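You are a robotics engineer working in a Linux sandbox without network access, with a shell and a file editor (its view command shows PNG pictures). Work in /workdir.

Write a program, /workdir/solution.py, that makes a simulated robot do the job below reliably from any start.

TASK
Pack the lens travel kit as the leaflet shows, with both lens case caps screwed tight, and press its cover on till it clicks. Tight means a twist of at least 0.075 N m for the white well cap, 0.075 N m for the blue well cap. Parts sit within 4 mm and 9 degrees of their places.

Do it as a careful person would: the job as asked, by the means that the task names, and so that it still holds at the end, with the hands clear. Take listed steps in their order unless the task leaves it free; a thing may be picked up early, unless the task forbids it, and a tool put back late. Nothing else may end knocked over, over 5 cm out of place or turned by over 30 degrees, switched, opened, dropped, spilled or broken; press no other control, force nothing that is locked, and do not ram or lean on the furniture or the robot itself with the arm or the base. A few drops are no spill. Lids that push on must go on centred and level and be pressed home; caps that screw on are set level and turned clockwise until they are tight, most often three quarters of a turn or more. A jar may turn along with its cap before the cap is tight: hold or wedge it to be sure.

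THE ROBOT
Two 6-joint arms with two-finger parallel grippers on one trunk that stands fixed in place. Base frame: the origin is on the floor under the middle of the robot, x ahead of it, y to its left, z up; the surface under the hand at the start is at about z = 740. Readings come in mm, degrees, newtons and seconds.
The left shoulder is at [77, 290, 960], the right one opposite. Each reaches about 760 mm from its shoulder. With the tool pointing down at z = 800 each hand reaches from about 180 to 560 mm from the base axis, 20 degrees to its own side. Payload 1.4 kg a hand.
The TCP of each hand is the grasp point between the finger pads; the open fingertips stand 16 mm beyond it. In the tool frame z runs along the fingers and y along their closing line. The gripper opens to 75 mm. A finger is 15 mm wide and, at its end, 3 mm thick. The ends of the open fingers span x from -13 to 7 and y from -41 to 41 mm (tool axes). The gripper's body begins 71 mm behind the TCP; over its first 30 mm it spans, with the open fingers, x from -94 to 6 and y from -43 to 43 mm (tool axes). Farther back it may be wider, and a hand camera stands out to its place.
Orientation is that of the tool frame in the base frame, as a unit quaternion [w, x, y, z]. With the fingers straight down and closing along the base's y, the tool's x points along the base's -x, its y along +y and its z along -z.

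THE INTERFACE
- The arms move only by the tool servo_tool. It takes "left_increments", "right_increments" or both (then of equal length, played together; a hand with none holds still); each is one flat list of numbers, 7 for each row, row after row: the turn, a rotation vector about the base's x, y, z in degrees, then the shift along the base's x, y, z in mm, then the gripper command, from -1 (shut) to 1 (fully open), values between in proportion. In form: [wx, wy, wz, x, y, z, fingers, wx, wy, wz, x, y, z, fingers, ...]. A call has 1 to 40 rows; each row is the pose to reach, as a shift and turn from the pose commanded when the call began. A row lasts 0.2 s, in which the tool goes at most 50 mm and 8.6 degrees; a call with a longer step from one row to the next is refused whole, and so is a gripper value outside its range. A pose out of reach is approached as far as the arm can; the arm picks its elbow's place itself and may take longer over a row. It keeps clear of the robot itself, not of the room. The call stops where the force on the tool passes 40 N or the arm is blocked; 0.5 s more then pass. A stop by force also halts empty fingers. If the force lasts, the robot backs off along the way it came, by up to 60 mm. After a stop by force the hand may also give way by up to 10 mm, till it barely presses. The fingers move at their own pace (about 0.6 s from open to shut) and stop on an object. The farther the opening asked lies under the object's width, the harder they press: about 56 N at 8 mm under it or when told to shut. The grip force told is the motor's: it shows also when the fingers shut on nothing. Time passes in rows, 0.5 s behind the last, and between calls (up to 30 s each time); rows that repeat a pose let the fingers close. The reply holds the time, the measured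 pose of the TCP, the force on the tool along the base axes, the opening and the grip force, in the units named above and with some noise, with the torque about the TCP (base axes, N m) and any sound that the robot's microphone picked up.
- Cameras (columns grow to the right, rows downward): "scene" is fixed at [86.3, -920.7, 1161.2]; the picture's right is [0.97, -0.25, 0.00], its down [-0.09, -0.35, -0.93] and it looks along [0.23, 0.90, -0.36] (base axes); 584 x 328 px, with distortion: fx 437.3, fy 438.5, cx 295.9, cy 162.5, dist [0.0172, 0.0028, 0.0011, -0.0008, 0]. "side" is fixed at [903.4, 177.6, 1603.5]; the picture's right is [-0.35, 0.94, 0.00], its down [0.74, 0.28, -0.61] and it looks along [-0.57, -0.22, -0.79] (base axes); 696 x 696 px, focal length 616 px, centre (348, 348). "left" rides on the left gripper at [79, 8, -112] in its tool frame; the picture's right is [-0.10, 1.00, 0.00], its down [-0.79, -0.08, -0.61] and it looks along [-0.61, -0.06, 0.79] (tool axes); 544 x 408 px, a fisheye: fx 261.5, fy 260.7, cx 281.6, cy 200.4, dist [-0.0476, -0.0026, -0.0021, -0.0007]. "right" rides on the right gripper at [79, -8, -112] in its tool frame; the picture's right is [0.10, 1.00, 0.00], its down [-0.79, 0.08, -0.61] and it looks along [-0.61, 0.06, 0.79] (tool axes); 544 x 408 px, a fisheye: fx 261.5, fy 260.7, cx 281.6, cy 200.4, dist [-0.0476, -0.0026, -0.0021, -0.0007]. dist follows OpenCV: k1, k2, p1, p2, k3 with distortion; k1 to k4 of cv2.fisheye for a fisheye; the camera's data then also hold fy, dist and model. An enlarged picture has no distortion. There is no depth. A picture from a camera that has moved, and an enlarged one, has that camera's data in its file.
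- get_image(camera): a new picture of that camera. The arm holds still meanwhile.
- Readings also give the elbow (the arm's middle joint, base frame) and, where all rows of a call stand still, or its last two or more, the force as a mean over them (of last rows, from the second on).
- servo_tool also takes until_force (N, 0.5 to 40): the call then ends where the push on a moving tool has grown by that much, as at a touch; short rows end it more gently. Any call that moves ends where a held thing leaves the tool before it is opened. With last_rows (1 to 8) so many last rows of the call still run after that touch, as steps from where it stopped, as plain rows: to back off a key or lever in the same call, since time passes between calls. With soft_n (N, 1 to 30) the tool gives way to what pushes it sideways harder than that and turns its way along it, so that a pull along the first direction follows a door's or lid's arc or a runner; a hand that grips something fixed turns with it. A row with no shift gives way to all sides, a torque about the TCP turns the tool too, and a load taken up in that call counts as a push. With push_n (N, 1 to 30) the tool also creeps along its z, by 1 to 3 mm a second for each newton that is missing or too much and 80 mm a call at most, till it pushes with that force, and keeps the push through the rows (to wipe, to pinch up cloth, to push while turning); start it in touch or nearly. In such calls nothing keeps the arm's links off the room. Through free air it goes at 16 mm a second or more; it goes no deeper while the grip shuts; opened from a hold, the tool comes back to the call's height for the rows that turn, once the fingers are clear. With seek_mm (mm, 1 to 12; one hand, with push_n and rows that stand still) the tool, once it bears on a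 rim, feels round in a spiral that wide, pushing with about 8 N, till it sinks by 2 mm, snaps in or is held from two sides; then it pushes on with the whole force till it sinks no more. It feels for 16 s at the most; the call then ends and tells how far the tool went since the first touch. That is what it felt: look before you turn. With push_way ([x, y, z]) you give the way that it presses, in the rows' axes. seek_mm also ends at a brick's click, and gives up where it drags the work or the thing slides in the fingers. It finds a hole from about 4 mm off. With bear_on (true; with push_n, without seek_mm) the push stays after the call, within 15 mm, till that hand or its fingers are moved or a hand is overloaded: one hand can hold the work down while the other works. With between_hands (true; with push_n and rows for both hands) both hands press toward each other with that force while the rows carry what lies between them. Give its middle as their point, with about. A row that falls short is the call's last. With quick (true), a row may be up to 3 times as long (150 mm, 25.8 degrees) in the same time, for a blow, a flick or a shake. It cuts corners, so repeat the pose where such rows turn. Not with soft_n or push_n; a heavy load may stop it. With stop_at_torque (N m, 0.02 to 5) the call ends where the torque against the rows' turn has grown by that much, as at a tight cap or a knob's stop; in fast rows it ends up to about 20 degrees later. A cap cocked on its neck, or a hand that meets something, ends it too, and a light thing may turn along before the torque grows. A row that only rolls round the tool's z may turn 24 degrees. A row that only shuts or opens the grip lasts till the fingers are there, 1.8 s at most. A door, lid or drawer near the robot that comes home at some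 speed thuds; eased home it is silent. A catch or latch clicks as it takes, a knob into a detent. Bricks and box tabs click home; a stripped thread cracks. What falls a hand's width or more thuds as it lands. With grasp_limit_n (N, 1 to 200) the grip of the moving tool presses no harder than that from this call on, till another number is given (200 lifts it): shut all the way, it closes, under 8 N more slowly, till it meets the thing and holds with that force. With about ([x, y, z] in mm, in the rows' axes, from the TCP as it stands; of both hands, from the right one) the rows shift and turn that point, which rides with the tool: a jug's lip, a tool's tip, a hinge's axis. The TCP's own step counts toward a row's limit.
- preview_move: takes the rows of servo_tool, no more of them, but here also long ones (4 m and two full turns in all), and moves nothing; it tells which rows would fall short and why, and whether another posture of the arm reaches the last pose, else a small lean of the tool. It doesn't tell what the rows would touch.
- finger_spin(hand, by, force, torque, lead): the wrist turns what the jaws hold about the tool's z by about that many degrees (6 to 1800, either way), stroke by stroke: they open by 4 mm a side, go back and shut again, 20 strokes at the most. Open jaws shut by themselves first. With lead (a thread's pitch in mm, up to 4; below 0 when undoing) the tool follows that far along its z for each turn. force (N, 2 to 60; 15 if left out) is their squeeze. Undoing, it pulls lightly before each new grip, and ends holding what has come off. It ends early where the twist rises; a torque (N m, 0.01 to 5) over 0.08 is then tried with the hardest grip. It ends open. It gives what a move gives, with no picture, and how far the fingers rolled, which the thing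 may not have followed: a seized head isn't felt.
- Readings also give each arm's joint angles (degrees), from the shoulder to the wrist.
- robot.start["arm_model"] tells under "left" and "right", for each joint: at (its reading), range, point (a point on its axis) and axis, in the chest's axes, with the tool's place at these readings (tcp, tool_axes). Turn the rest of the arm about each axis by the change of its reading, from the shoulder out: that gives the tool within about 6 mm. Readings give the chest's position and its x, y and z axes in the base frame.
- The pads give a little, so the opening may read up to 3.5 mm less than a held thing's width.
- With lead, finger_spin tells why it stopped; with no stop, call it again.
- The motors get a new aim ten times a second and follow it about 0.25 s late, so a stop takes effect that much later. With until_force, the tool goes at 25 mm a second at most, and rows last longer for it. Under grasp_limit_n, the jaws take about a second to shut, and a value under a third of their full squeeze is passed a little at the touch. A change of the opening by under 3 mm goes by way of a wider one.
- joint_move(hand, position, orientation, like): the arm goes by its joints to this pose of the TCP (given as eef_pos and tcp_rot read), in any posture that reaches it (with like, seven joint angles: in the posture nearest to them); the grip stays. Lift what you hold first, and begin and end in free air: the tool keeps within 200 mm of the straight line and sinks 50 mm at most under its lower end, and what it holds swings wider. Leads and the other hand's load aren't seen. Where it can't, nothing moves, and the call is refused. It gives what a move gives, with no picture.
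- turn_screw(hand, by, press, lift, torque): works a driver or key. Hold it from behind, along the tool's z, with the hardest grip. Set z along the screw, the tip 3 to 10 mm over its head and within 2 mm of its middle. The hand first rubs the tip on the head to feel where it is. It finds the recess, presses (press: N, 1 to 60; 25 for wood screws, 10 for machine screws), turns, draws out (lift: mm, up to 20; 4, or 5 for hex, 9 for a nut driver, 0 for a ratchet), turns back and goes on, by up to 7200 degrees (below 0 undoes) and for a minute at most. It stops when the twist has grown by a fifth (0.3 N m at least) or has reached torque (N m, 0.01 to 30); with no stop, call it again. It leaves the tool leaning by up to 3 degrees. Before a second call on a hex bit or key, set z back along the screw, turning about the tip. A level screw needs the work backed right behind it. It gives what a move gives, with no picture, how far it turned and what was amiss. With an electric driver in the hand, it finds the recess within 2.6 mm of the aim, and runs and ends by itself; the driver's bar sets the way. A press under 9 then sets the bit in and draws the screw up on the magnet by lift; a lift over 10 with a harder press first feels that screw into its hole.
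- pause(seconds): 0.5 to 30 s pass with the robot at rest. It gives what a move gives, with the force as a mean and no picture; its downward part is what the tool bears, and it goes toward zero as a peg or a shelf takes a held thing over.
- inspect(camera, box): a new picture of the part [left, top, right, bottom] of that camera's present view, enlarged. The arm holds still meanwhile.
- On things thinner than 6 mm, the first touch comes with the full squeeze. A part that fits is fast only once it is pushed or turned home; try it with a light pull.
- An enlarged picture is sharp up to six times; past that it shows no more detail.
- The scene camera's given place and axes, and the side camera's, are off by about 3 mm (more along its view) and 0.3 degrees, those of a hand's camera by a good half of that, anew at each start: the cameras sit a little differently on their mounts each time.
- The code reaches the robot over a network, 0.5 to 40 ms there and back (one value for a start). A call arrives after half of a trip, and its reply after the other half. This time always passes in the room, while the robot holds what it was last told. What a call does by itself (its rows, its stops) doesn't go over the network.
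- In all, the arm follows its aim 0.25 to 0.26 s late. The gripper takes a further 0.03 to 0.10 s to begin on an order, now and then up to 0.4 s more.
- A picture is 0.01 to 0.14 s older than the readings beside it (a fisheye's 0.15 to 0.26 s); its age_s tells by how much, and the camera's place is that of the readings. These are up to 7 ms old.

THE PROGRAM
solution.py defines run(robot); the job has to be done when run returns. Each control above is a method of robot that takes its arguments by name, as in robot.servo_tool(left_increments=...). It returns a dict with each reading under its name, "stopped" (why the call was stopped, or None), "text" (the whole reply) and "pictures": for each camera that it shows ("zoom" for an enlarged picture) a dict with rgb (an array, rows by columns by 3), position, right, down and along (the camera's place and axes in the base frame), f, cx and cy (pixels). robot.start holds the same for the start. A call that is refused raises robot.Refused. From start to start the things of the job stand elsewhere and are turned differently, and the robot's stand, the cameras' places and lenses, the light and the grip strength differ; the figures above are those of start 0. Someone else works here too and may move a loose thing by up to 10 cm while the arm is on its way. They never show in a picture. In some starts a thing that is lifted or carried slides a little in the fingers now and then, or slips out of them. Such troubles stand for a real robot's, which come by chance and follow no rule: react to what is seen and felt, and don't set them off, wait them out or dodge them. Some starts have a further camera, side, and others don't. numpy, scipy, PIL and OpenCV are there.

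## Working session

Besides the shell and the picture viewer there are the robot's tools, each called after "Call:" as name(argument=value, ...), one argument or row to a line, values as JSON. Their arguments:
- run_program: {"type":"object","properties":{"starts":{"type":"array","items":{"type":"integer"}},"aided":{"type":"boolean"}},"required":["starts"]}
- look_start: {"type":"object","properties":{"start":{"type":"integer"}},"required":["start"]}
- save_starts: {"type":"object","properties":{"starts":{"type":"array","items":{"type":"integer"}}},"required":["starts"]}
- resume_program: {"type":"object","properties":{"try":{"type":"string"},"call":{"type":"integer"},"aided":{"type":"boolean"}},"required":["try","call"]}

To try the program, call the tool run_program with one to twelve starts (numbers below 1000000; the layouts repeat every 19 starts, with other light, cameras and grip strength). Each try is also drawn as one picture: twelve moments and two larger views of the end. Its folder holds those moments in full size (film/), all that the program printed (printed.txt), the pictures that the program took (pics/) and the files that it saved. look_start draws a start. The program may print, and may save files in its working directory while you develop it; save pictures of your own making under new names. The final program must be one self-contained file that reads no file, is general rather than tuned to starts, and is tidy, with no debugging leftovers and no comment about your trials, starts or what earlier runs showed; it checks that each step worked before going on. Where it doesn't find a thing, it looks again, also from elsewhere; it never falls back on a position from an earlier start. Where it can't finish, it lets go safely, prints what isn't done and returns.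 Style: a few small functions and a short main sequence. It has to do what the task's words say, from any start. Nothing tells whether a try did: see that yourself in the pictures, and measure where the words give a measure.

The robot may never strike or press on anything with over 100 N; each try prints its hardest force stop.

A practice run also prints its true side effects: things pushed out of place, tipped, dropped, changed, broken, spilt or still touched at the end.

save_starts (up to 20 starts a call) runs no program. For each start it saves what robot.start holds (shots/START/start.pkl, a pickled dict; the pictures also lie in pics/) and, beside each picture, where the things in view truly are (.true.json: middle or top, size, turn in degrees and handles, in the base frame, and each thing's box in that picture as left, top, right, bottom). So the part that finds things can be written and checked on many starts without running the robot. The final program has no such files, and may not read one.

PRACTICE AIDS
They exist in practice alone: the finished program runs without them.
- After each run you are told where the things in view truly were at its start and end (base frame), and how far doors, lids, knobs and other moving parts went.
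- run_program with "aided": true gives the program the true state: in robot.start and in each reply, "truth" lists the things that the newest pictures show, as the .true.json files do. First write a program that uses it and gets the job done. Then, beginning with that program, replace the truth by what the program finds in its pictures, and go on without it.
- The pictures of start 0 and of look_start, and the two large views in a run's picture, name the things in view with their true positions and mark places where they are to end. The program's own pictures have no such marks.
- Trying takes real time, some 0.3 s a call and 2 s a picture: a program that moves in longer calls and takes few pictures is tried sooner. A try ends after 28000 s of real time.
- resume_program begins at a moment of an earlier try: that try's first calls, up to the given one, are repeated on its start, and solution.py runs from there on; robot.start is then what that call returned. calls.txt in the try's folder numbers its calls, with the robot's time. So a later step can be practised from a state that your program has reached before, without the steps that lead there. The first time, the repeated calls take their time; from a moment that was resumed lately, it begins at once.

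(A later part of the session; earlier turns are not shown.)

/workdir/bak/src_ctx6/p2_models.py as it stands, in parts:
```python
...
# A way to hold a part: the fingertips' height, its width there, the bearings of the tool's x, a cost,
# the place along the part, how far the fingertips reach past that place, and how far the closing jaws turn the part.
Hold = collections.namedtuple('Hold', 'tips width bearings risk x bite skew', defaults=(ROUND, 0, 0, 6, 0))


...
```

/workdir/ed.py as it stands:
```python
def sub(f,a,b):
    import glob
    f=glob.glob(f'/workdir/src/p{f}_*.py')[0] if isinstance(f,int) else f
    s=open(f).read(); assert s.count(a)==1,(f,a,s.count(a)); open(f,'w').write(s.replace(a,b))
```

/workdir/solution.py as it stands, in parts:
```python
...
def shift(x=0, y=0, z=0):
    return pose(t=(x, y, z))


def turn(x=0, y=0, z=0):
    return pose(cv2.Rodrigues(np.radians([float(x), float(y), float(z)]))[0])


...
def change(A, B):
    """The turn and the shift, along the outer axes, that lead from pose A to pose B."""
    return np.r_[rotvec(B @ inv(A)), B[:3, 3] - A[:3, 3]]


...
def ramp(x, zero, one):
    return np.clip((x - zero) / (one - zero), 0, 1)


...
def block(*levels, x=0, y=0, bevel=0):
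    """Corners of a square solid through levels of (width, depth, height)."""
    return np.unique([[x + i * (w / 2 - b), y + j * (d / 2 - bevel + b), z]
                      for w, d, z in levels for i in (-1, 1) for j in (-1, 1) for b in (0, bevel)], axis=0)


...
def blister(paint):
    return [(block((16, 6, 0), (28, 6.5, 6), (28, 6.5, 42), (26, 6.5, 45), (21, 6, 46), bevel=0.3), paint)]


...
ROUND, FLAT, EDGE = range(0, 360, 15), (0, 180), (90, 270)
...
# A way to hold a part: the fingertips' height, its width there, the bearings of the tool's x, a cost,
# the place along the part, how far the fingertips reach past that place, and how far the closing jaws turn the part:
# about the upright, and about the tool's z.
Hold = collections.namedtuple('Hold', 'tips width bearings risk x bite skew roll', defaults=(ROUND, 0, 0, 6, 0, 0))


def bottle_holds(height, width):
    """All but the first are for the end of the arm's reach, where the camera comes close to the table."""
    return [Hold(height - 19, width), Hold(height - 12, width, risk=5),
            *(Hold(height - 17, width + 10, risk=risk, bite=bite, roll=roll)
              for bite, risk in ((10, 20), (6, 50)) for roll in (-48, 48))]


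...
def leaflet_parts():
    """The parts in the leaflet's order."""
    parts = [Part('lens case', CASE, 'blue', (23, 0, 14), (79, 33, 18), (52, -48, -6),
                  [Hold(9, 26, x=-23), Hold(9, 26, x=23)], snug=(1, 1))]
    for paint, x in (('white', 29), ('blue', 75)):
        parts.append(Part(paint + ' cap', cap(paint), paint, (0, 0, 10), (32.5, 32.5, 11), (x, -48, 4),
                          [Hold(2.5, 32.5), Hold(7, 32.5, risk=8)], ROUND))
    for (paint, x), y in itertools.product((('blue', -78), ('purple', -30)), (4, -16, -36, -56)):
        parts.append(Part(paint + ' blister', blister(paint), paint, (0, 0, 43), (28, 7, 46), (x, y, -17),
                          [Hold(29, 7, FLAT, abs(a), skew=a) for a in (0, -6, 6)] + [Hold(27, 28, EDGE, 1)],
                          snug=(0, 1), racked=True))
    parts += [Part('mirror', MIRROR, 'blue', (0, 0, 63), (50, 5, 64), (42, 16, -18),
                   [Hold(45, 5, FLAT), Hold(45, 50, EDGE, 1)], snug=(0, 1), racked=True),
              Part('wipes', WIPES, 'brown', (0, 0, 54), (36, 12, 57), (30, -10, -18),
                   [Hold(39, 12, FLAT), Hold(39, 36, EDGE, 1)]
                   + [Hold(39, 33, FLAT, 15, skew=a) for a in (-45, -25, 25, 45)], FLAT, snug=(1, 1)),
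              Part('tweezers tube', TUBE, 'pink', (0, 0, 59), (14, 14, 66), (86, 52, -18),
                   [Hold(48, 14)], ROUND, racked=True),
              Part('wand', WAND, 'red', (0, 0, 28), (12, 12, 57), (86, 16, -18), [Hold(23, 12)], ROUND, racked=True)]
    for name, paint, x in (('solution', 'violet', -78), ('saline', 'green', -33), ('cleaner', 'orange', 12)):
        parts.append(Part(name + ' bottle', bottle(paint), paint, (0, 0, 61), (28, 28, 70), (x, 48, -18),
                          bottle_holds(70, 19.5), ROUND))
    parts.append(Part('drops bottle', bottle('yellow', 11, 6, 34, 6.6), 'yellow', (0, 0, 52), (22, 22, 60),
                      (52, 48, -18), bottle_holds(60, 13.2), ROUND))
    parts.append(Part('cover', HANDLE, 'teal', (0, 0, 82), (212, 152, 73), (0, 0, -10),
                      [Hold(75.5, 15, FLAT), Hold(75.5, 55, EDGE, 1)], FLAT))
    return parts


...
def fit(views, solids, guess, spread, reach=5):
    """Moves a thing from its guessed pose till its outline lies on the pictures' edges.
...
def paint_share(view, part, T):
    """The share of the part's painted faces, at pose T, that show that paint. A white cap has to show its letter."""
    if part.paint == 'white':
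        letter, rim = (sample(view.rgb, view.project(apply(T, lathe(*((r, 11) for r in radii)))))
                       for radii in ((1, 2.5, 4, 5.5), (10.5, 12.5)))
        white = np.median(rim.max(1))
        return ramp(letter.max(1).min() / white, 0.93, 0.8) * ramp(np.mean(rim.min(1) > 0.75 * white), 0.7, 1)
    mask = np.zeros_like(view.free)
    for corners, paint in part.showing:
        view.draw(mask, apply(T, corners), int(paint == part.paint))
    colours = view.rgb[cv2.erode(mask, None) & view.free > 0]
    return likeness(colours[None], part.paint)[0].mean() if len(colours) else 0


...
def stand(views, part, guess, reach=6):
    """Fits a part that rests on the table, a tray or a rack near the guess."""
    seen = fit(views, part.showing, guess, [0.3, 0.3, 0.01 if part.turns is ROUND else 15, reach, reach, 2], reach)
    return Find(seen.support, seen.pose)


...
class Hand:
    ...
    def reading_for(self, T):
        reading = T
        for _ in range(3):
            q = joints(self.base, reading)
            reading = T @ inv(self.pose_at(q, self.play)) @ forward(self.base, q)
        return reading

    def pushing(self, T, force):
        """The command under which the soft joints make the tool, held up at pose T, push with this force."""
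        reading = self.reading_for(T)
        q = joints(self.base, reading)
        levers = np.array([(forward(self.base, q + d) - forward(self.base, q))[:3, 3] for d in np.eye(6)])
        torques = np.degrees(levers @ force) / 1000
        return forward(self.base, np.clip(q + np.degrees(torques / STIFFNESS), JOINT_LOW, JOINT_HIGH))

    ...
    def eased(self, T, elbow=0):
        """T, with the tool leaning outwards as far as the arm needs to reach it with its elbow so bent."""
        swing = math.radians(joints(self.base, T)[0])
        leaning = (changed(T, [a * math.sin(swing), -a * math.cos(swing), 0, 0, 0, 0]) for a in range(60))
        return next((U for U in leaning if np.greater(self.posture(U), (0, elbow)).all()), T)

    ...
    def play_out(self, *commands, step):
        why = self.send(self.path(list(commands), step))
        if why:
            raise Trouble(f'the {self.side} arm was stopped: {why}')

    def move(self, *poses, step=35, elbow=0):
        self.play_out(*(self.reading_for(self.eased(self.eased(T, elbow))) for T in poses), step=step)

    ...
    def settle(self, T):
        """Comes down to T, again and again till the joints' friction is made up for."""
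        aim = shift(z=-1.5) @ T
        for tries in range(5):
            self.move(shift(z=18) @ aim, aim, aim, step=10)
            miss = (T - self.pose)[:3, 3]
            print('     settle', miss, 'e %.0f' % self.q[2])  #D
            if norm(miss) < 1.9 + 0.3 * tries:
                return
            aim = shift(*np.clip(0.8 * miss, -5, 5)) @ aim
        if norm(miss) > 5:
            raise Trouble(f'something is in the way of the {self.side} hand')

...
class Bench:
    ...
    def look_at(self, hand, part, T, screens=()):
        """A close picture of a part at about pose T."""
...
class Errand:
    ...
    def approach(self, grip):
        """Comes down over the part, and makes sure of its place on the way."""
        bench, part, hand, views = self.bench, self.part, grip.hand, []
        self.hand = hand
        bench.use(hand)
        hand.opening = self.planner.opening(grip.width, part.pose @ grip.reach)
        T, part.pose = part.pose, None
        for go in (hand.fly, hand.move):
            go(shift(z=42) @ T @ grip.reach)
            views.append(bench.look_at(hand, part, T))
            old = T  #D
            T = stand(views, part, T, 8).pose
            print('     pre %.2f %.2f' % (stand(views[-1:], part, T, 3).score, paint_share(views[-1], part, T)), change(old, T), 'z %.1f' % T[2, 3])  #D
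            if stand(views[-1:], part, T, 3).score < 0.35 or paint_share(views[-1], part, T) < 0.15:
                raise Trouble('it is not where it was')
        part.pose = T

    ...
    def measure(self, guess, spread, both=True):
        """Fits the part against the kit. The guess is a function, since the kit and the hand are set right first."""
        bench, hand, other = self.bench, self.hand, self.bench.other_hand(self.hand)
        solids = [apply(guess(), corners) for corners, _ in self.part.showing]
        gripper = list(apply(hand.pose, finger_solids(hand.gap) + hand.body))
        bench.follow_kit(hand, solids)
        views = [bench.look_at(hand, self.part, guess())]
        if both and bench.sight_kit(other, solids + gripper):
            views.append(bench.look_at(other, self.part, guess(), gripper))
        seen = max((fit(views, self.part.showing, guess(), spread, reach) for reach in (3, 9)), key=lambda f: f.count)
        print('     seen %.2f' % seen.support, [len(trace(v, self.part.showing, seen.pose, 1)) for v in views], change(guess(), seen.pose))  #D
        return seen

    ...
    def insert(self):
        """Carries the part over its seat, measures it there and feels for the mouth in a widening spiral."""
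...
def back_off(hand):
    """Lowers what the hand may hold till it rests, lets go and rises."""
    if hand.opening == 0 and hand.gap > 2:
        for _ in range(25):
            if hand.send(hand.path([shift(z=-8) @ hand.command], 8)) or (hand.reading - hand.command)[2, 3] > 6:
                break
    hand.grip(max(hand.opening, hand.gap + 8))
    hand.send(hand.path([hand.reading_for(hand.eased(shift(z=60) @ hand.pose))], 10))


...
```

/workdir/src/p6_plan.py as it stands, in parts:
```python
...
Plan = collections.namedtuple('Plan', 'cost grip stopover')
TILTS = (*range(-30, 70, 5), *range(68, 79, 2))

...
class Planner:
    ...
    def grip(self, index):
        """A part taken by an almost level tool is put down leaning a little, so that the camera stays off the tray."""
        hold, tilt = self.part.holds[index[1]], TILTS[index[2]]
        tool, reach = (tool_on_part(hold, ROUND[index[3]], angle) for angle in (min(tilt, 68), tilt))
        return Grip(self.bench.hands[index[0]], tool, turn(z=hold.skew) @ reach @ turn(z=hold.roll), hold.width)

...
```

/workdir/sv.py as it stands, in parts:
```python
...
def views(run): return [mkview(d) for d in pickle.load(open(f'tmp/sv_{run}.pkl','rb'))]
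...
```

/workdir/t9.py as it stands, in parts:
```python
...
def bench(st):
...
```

```bash
cd /workdir && ls
```

```text
__pycache__
a1.py
a2.py
a3.py
a4.py
a5.py
bak
build.sh
cm.py
cq.py
cv.py
dev.py
dv.py
e1.py
e10.py
e11.py
e12.py
e13.py
e14.py
e2.py
e3.py
e4.py
e5.py
e6.py
e7.py
e8.py
e9.py
ed.py
exp_common.py
gi.py
grab.py
hl.py
kv.py
lg.py
lib0.py
lst.py
mont.py
off.py
pics
pics.py
pk.py
pr.sh
pv.py
q.py
rec.py
res.py
rp.py
runs
shots
smoke.py
solution.py
src
st.py
start0
su.py
sv.py
sync.py
t1.py
t10.py
t11.py
t12.py
t2.py
t3.py
t4.py
t5.py
t6.py
t7.py
t8.py
t9.py
tmp
tw.py
vis0.py
```

```bash
cd /workdir && cat build.sh dev.py rec.py ed.py su.py pr.sh res.py; cat e14.py
```

```text
#!/bin/bash
# build.sh files... -> development build; build.sh -> final
cd /workdir
if [ -n "$1" ]; then cat src/p[0-9]_*.py "$@" > solution.py; else cat src/p[0-9]_*.py | grep -v '#D$' > solution.py; fi
python3 -m py_compile solution.py


class Enough(Exception): pass
_pack=pack;_round=Bench.look_round
def look_round(b):
    if b.rounds>3: raise Enough('too many rounds')
    if b.rounds>b.__dict__.get('before',9): raise Enough('skip')
    _round(b)
Bench.look_round=look_round
def pack(bench,part):
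    bench.before=bench.rounds
    try: _pack(bench,part)
    except (Trouble,Enough) as e:
        print('GIVEUP',e)
        if 'many' in str(e): raise Trouble('too many rounds')


import pickle, traceback, time
np.set_printoptions(precision=2,suppress=True,linewidth=170)
class Rec:
    def __init__(s,robot):
        s.r=robot; s.start=robot.start; s.Refused=robot.Refused; s.n=0; s.files=0; s.log=[('start',{},s.pack(robot.start))]
    def pack(s,r):
        return {a:({c:{d:(cv2.imencode('.png',e)[1] if d=='rgb' else e) for d,e in p.items()} for c,p in b.items()} if a=='pictures' else b) for a,b in r.items()}
    def flush(s):
        pickle.dump(s.log,open('log%02d.pkl'%s.files,'wb')); s.files+=1; s.log=[]
    def __getattr__(s,name):
        def call(**k):
            r=getattr(s.r,name)(**k); s.n+=1
            s.log.append((name,k,s.pack(r)))
            if len(s.log)>=100: s.flush()
            extra=[l for l in r['text'].split('\n') if not l.startswith(('time','left_','right_','chest','left joints allow','right joints allow','stops so far'))]
            if extra and name not in('inspect','get_image'): print('   TEXT',s.n,name,extra)
            return r
        return call
_run=run
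def run(robot):
    global REC
    REC=robot=Rec(robot);t0=time.time();err=''
    try: _run(robot)
    except Exception: err=traceback.format_exc()[-700:]
    robot.flush()
    print(err+'\n'*3000+'calls %d real %.0f cpu %.0f'%(robot.n,time.time()-t0,time.process_time()),err[-80:])
def sub(f,a,b):
    import glob
    f=glob.glob(f'/workdir/src/p{f}_*.py')[0] if isinstance(f,int) else f
    s=open(f).read(); assert s.count(a)==1,(f,a,s.count(a)); open(f,'w').write(s.replace(a,b))
# su.py runs : one line per run part: pecks, low scores, troubles
import sys,glob,re
for d in sorted(x for r in sys.argv[1:] for x in glob.glob(f'/workdir/runs/{r}')):
    L=[l.strip() for l in open(d+'/printed.txt') if l.strip()];out=[];cur=None
    def flush():
        if cur: out.append(cur['h']+('' if cur['p']==1 else ' P%d'%cur['p'])+''.join(' '+x for x in cur['x']))
    for l in L:
        w=l.split()
        if l.startswith('=='):
            flush();m=re.match(r'== (\D+) (\d+) (\w)\w+ cost (\S+) width (\d+) tilt (\d+)',l);n=m[1].split()
            cur=dict(h='%s@%s%s%s'%(n[0][:3]+(n[1][0] if len(n)>1 else ''),m[2],m[3],m[6])+(' c'+m[4] if float(m[4])>12 else '')+' HOP'*('HOP' in l),p=0,x=[])
            continue
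        X=cur['x'] if cur else out
        if w[0]=='peck': cur['p']+=1
        elif w[0]=='twist': X.append('%s%s:%s%s'%(w[1][0],w[3],w[5],'T'*(w[6]=='True')))
        elif w[0] in('pre','seen') and float(w[1])<.55: X.append(w[0]+w[1])
        elif w[0]=='kit' and (float(w[2])<.6 or int(w[3])<90): X.append('k'+w[1][0]+'!')
        elif w[0]=='TEXT':
            t=re.sub(r"'stops so far[^']*',? ?",'',l.split('[',1)[1]).replace('stopped in row','row')
            if len(t)>3 and 'torque grew' not in t: X.append('<%s %s>'%(w[1],t[1:70]))
        elif w[0] in('The','Stopped:','GIVEUP','Traceback','NOTE'): X.append('{%s}'%l[:70])
        elif l.startswith('find tray'): X.append('ROUND(%s)'%w[2])
    flush();print(d.split('/')[-1],' | '.join(out)[:1800])
#!/bin/bash
# pr.sh run [pattern-to-drop]
grep . /workdir/runs/$1/printed.txt | grep -v "${2:- kit \|settle\|TEXT\| find }" | tr -s ' ' | sed '/seen/s/\] \[.*//' | cut -c1-130
# res.py run call files... : builds a solution.py that continues from that call; restore(robot) -> bench, errand
from st import *
import base64,subprocess,zlib
run,N=sys.argv[1],int(sys.argv[2]);cf=f'tmp/state_{run}_{N}.py'
if not os.path.exists(cf):
    OBJ={}
    class Stop(Done):
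        def __init__(s):
            f=sys._getframe()
            while f:
                if f.f_code.co_filename=='sol':
                    for v in f.f_locals.values(): OBJ[type(v).__name__]=v
                f=f.f_back
    off.Done=Stop;G,F=replay(run,N);b=OBJ['Bench']
    for h in b.hands: h.lens={k:v for k,v in h.lens.items() if k!='rgb'};h.reply={}
    names={id(v):k for k,v in G.items() if isinstance(v,(type,list,range,tuple)) and len(k)>2 and k[0]!='_'};names[id(b.hands[0].robot)]='REC'
    class P(pickle.Pickler):
        def persistent_id(s,o): return names.get(id(o))
    f=io.BytesIO();P(f).dump((b,OBJ.get('Errand')))
    open(cf,'w').write("""

def restore(robot):
    import pickle,base64,zlib,io
    class U(pickle.Unpickler):
        def persistent_load(s,k): return globals()[k]
    return U(io.BytesIO(zlib.decompress(base64.b64decode(%r)))).load()
"""%base64.b64encode(zlib.compress(f.getvalue())))
subprocess.run(['./build.sh',cf,*sys.argv[3:],'rec.py'])

class Echo:
    Refused=Replay.Refused
    def __init__(s,L,n):
        s.start=s.r=unpack([l for l in L[:n+1] if 'time' in l[2]][-1][2]);s.T={k:read_pose(s.r,k) for k in('left','right')};s.pic=unpack([l for l in L[:n+1] if l[0]=='inspect'][-1][2])
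    def inspect(s,**k): return s.pic
    def preview_move(s,**k): return s.r
    def get_image(s,**k): return s.r
    def pause(s,**k): return s.r
    def servo_tool(s,**k):
        s.r=dict(s.r)
        for side in s.T:
            if side+'_increments' in k:
                R=np.reshape(k[side+'_increments'],(-1,7));P=[s.T[side]]+[changed(s.T[side],r[:6]) for r in R]
                assert max(norm(change(a,b)[:3]) for a,b in zip(P,P[1:]))<8.6 and len(R)<=40
                s.T[side]=T=P[-1];x,y,z,w=Rotation.from_matrix(T[:3,:3]).as_quat();s.r[side+'_eef_pos']=T[:3,3].tolist();s.r[side+'_tcp_rot']=[w,x,y,z]
        return s.r
G={};exec(compile(open('solution.py').read().split('import pickle, traceback')[0],'new','exec'),G);E=Echo(read_log(run),N);E.n=0;G['REC']=E
try:
    with contextlib.redirect_stdout(io.StringIO()) as o: G['run'](E)
except G['Trouble'] as e: print('smoke trouble',e)
print('smoke ok',o.getvalue()[:200])


VAR={'V0':[(-8,1,2.3,0,0),(6,1,2.3,0,.4),(6,1,0,3,1),(6,1,0,3,1),(6,0,0,1.5,2.5),(7,0,0,0,4)],
 'V1':[(-8,1,2.3,0,0),(2,1,2.3,0,1.2),(1.5,1,0,3,1),(1.5,1,0,3,1),(5,1,0,2,2),(6,0,0,1.5,2.5),(7,0,0,0,4)],
 'V2':[(-8,1,2.3,0,0),(4,1,2.3,0,1),(4,1,0,2.8,1),(1,1,0,2.8,.3),(1,1,0,2.8,.3),(6,1,0,2.8,2),(6,0,0,1.5,2.5),(7,0,0,0,4)]}
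def trial(e,way,stages,off):
    h=e.hand;depth=-e.part.seat[2,3];way=np.array(way,float)
    h.move(*(e.over_seat(depth+z)@inv(e.held) for z in(25,8)),step=12);h.rest()
    aim=e.over_seat(depth)@shift(*off*way)
    def tool(depth,leaning,short):
        tilt=np.degrees(np.cross([0,0,1],1.4*leaning*way/e.part.size))
        return aim@shift(*-short*way)@shift(z=-depth)@turn(*tilt)@inv(e.held)
    h.play_out(*(h.pushing(tool(*stage),aim[:3,:3]@(on*unit(way)-[0,0,down])) for *stage,on,down in stages),step=3.5)
    r=(inv(e.seat)@h.pose@e.held)[:3,3]
    h.move(shift(z=5+(aim-h.pose@e.held)[2,3])@h.pose,step=6)
    return r
def run(robot):
    b,e=restore(robot);h=e.hand
    for x,y in((-78,-56),(-30,-16)):
        h.move(shift(z=35)@h.pose);e.part.seat=shift(x,y,-17);h.move(e.over_seat(60)@inv(e.held));h.move(e.over_seat(25)@inv(e.held))
        for w in(-1,1):
            for off in(-4,-2,0,2,4):
                b.sight_kit(h,[apply(h.pose@e.held,c) for c,_ in e.part.showing])
                print('TRY',x,w,off,*[(k,'IN ' if r[2]<10 else 'out',round(float(r[1]*w),1)) for k,S in VAR.items() for r in [trial(e,[0,w,0],S,off)]],b.kit.pose[:2,3])
```

```bash
cd /workdir && cat > q.py <<'EOF'
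from ed import sub
# 1
sub(3,"""        white = np.median(rim.max(1))
        return ramp(letter.max(1).min() / white, 0.93, 0.8) * ramp(np.mean(rim.min(1) > 0.75 * white), 0.7, 1)
""","""        white, ink = np.median(rim.max(1)), letter.max(1).min()
        return ramp(ink / white, 0.93, 0.8) * ramp(np.mean(rim.min(1) > min(0.75 * white, 2 * ink)), 0.7, 1)
""")
# 2
sub(7,"""            views.append(bench.look_at(hand, part, T))
            old = T  #D
            T = stand(views, part, T, 8).pose
            print('     pre %.2f %.2f' % (stand(views[-1:], part, T, 3).score, paint_share(views[-1], part, T)), change(old, T), 'z %.1f' % T[2, 3])  #D
            if stand(views[-1:], part, T, 3).score < 0.35 or paint_share(views[-1], part, T) < 0.15:
""","""            views.insert(0, bench.look_at(hand, part, T))
            old = T  #D
            T = stand(views, part, T, 8).pose
            print('     pre %.2f %.2f' % (stand(views[:1], part, T, 3).score, paint_share(views[0], part, T)), change(old, T), 'z %.1f' % T[2, 3])  #D
            if stand(views[:1], part, T, 3).score < 0.35 or paint_share(views[0], part, T) < 0.15:
""")
sub(2,"[Hold(9, 26, x=-23), Hold(9, 26, x=23)]","[Hold(10, 26, x=-23), Hold(10, 26, x=23)]")
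# 4
sub(4,"self.play_out(*(self.reading_for(self.eased(self.eased(T, elbow))) for T in poses), step=step)","self.play_out(*(self.pushing(self.eased(self.eased(T, elbow))) for T in poses), step=step)")
sub(4,"def pushing(self, T, force):","def pushing(self, T, force=(0, 0, 0)):")
sub(8,"hand.reading_for(hand.eased(shift(z=60) @ hand.pose))","hand.pushing(hand.eased(shift(z=60) @ hand.pose))")
# 7
sub(2,"block((16, 6, 0), (28, 6.5, 6), (28, 6.5, 42), (26, 6.5, 45), (21, 6, 46), bevel=0.3)","block((16, 6, 0), (27.6, 6.7, 6), (27.6, 6.7, 42), (25.6, 6.7, 44.8), (20, 6, 45.8), bevel=0.3)")
sub(7,"""        seen = max((fit(views, self.part.showing, guess(), spread, reach) for reach in (3, 9)), key=lambda f: f.count)
""","""        starts = [(0, 3), (0, 9)] + [(-4, 3), (4, 3)] * int(self.part.size[2] > 20)
        fits = [fit(views, self.part.showing, guess() @ shift(z=z), spread, reach) for z, reach in starts]
        seen = max(fits, key=lambda seen: seen.count - abs((seen.pose - guess())[2, 3]))
""")
# 8
sub(4,"np.clip(0.8 * miss, -5, 5)","np.clip(miss / (1.4 + 0.8 * tries), -5, 5)")
# 9
sub(2,'''# the place along the part, how far the fingertips reach past that place, and how far the closing jaws turn the part:
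# about the upright, and about the tool's z.
Hold = collections.namedtuple('Hold', 'tips width bearings risk x bite skew roll', defaults=(ROUND, 0, 0, 6, 0, 0))
''','''# the place along the part, how far the fingertips reach past that place, and how far the closing jaws turn the part.
Hold = collections.namedtuple('Hold', 'tips width bearings risk x bite skew', defaults=(ROUND, 0, 0, 6, 0))
''')
sub(2,'''    return [Hold(height - 19, width), Hold(height - 12, width, risk=5),
            *(Hold(height - 17, width + 10, risk=risk, bite=bite, roll=roll)
              for bite, risk in ((10, 20), (6, 50)) for roll in (-48, 48))]
''','''    return [Hold(height - below, width, risk=risk, bite=bite) for below, bite, risk in ((19, 6, 0), (11, 3, 5), (9, 0, 12))]
''')
sub(6,"TILTS = (*range(-30, 70, 5), *range(68, 79, 2))","TILTS = (*range(-40, 70, 5), 68, 71, 73, 75)")
sub(6,"turn(z=hold.skew) @ reach @ turn(z=hold.roll)","turn(z=hold.skew) @ reach")
EOF
python3 q.py; grep -n "blister" t12.py | head; diff <(cat bak/src_031/p6_plan.py) src/p6_plan.py; ls runs/027*; grep -n "bottle_holds" -A4 runs/027_start17/solution.py 2>/dev/null | head -20; cat t9.py smoke.py
```

```text
8c8
< TILTS = (*range(-30, 70, 5), *range(68, 79, 2))
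---
> TILTS = (*range(-40, 70, 5), 68, 71, 73, 75)
63c63
<         return Grip(self.bench.hands[index[0]], tool, turn(z=hold.skew) @ reach @ turn(z=hold.roll), hold.width)
---
>         return Grip(self.bench.hands[index[0]], tool, turn(z=hold.skew) @ reach, hold.width)
runs/027_start10:
calls.txt
film
film.png
log00.pkl
log01.pkl
pics
printed.txt
solution.py

runs/027_start17:
calls.txt
film
film.png
log00.pkl
log01.pkl
pics
printed.txt
solution.py

runs/027_start29:
calls.txt
film
film.png
log00.pkl
log01.pkl
pics
printed.txt
search.pkl
solution.py

runs/027_start36:
calls.txt
film
film.png
log00.pkl
log01.pkl
log02.pkl
pics
printed.txt
search.pkl
solution.py
207:def bottle_holds(height, width):
208-    """The higher and shallower holds are for bottles that stand at the end of the arm's reach."""
209-    return [Hold(height - below, width, risk=risk, bite=bite)
210-            for below, bite, risk in ((19, 6, 0), (11, 3, 5), (9, 0, 12), (7.5, -2.5, 25))]
211-
--
250:                          bottle_holds(70, 19.5), ROUND))
251-    parts.append(Part('drops bottle', bottle('yellow', 11, 6, 34, 6.6), 'yellow', (0, 0, 52), (22, 22, 60),
252:                      (52, 48, -18), bottle_holds(60, 13.2), ROUND))
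253-    parts.append(Part('cover', HANDLE, 'teal', (0, 0, 82), (212, 152, 73), (0, 0, -10),
254-                      [Hold(75.5, 15, FLAT), Hold(75.5, 55, EDGE, 1)], FLAT))
255-    return parts
256-
from off import *
LAY={**pickle.load(open('tmp/layA.pkl','rb')),**pickle.load(open('tmp/layB.pkl','rb'))}
def bench(st):
    b=Bench(Fake(pickle.load(open(f'shots/{st}/start.pkl','rb'))));D=LAY[st]
    b.kit=Kit(b.hands,np.eye(4));b.kit.state=D['kit']
    for h in b.hands: i=D['order'].index(h.side);h.errors=D['kit'][23*i:23*i+23]
    for p,T in zip(b.parts+b.spares,D['poses']): p.pose=T
    if b.parts[-1].pose is None: b.parts[-1].pose=shift(585,245,744)@turn(z=-90)
    import off;f=off.fit;off.fit=lambda v,s,g,*a:Fit(g,0,0,0)
    import io,contextlib
    with contextlib.redirect_stdout(io.StringIO()): b.find_tray([])
    off.fit=f;return b
def tell(g): return '%s w%d t%d z%d'%(g.hand.side[0],g.width,180-lean(g.tool)+.5,g.tool[2,3])
if __name__=='__main__':
  for st in map(int,sys.argv[1:]):
    b=bench(st);o=[];t0=time.time()
    for p in b.parts:
        if p.pose is None: o.append(p.name+' missing');continue
        al=[x for x in b.parts if x.name==p.name and not x.packed and x.pose is not None]
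        if len(al)>1: share_out(b,al)
        for k in range(3):
            P=Planner(b,p);c,g,s=P.plan()
            e=(g.hand.posture(p.pose@g.tool)[1],g.hand.posture(b.kit.pose@P.best_seat(g,inv(g.tool))@g.tool)[1])
            if c>14 or lean(g.tool)<130 or s is not None or min(e)<38: o.append('%s c%.0f %s e%.0f/%.0f %s'%(p.name[:8],c,tell(g),*e,'' if s is None else 'HOP %s'%s[:2,3].round()))
            if s is None: break
            p.pose=s
        p.seat=P.best_seat(g,inv(g.tool));p.pose=b.kit.pose@p.seat;p.packed=True
    print(st,*o,'t%.0f'%(time.time()-t0),sep='; ')
# smoke.py layouts : runs solution.py against a kinematic echo with stubbed vision
from t9 import *
import io,contextlib
time.sleep=lambda s:None
class Echo:
    Refused=Replay.Refused
    def __init__(s,st):
        s.start=s.r=pickle.load(open(f'shots/{st}/start.pkl','rb'));s.T={k:read_pose(s.r,k) for k in('left','right')};s.M={k:inv(s.T[k])@camera_pose(s.start['pictures'][k]) for k in s.T};s.n=0;s.t=0;s.turned=0;s.pics=0
    def inspect(s,camera,box):
        assert 0<=box[0]<box[2]<=544 and 0<=box[1]<box[3]<=408,box
        s.n+=1;s.pics+=1;C=s.T[camera]@s.M[camera]
        return dict(pictures=dict(zoom=dict(rgb=np.full((64,64,3),170,np.uint8),f=60,cx=32,cy=32,position=C[:3,3],right=C[:3,0],down=C[:3,1],along=C[:3,2])))
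    def pause(s,**k): s.n+=1;s.t+=.5;return s.r
    def servo_tool(s,**k):
        s.r=dict(s.r,stopped=None,text='',heard='snap');s.n+=1
        for side in s.T:
            if side+'_increments' in k:
                R=np.reshape(k[side+'_increments'],(-1,7));P=[s.T[side]]+[changed(s.T[side],r[:6]) for r in R];s.t+=.5+.2*len(R)
                D=np.array([change(a,b) for a,b in zip(P,P[1:])]);assert norm(D[:,:3]).max()<8.6 and norm(D[:,3:]).max()<50 and 0<len(R)<=40 and abs(R[:,6]).max()<=1,(norm(D[:,:3]).max(),len(R))
                base=np.array([60,300 if side=='left' else -300,960]);lw=min(leeway(joints(base,T)) for T in P)
                if lw<-1: print('LEEWAY',s.n,side,lw,min((joints(base,T) for T in P),key=leeway).round(),file=sys.stderr)
                if 'stop_at_torque' in k:
                    for i,d in enumerate(D):
                        s.turned-=d[2]
                        if s.turned>=275: P=P[:i+2];s.r['stopped']='torque';break
                s.T[side]=T=P[-1];x,y,z,w=Rotation.from_matrix(T[:3,:3]).as_quat();s.r[side+'_eef_pos']=T[:3,3].tolist();s.r[side+'_tcp_rot']=[w,x,y,z]
                s.r[side+'_finger_gap']=(R[-1,6]+1)*37.5 or s.width-1
        return s.r
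for st in map(int,sys.argv[1:]):
    G={};exec(compile(open('solution.py').read().split('import pickle, traceback')[0],'solution.py','exec'),G);E=G['REC']=Echo(st);b0=bench(st)
    G['fit']=lambda v,s,g,*a,**k:G['Fit'](g,1,200,np.eye(6))
    G['match_kit']=lambda *a,**k:G['Find'](1,b0.kit.pose)
    G['search']=lambda v,p,*a:[G['Find'](1,o.pose) for o in b0.parts+b0.spares if o.name==p.name and o.pose is not None]
    ps=G['Hand'].pushing;G['Hand'].pushing=lambda h,T,f:ps(h,T,np.array(f)*(1 if f[2]<-9 else .3))
    G['paint_share']=lambda *a:1
    pk=G['Errand'].pick
    def pick2(P,g,*a): E.width=g.width;E.turned=0;return pk(P,g,*a)
    G['Errand'].pick=pick2
    o=io.StringIO()
    try:
        with contextlib.redirect_stdout(o): G['run'](E)
    finally: open('tmp/smoke.txt','w').write(o.getvalue())
    print(st,"calls %d pics %d t %.0f cpu %.0f"%(E.n,E.pics,E.t,time.process_time()),*[l[:60].strip() for l in o.getvalue().split('\n') if l.startswith(('The','Stop','GIVE','     twist')) or 'HOP' in l],sep=' | ')
```

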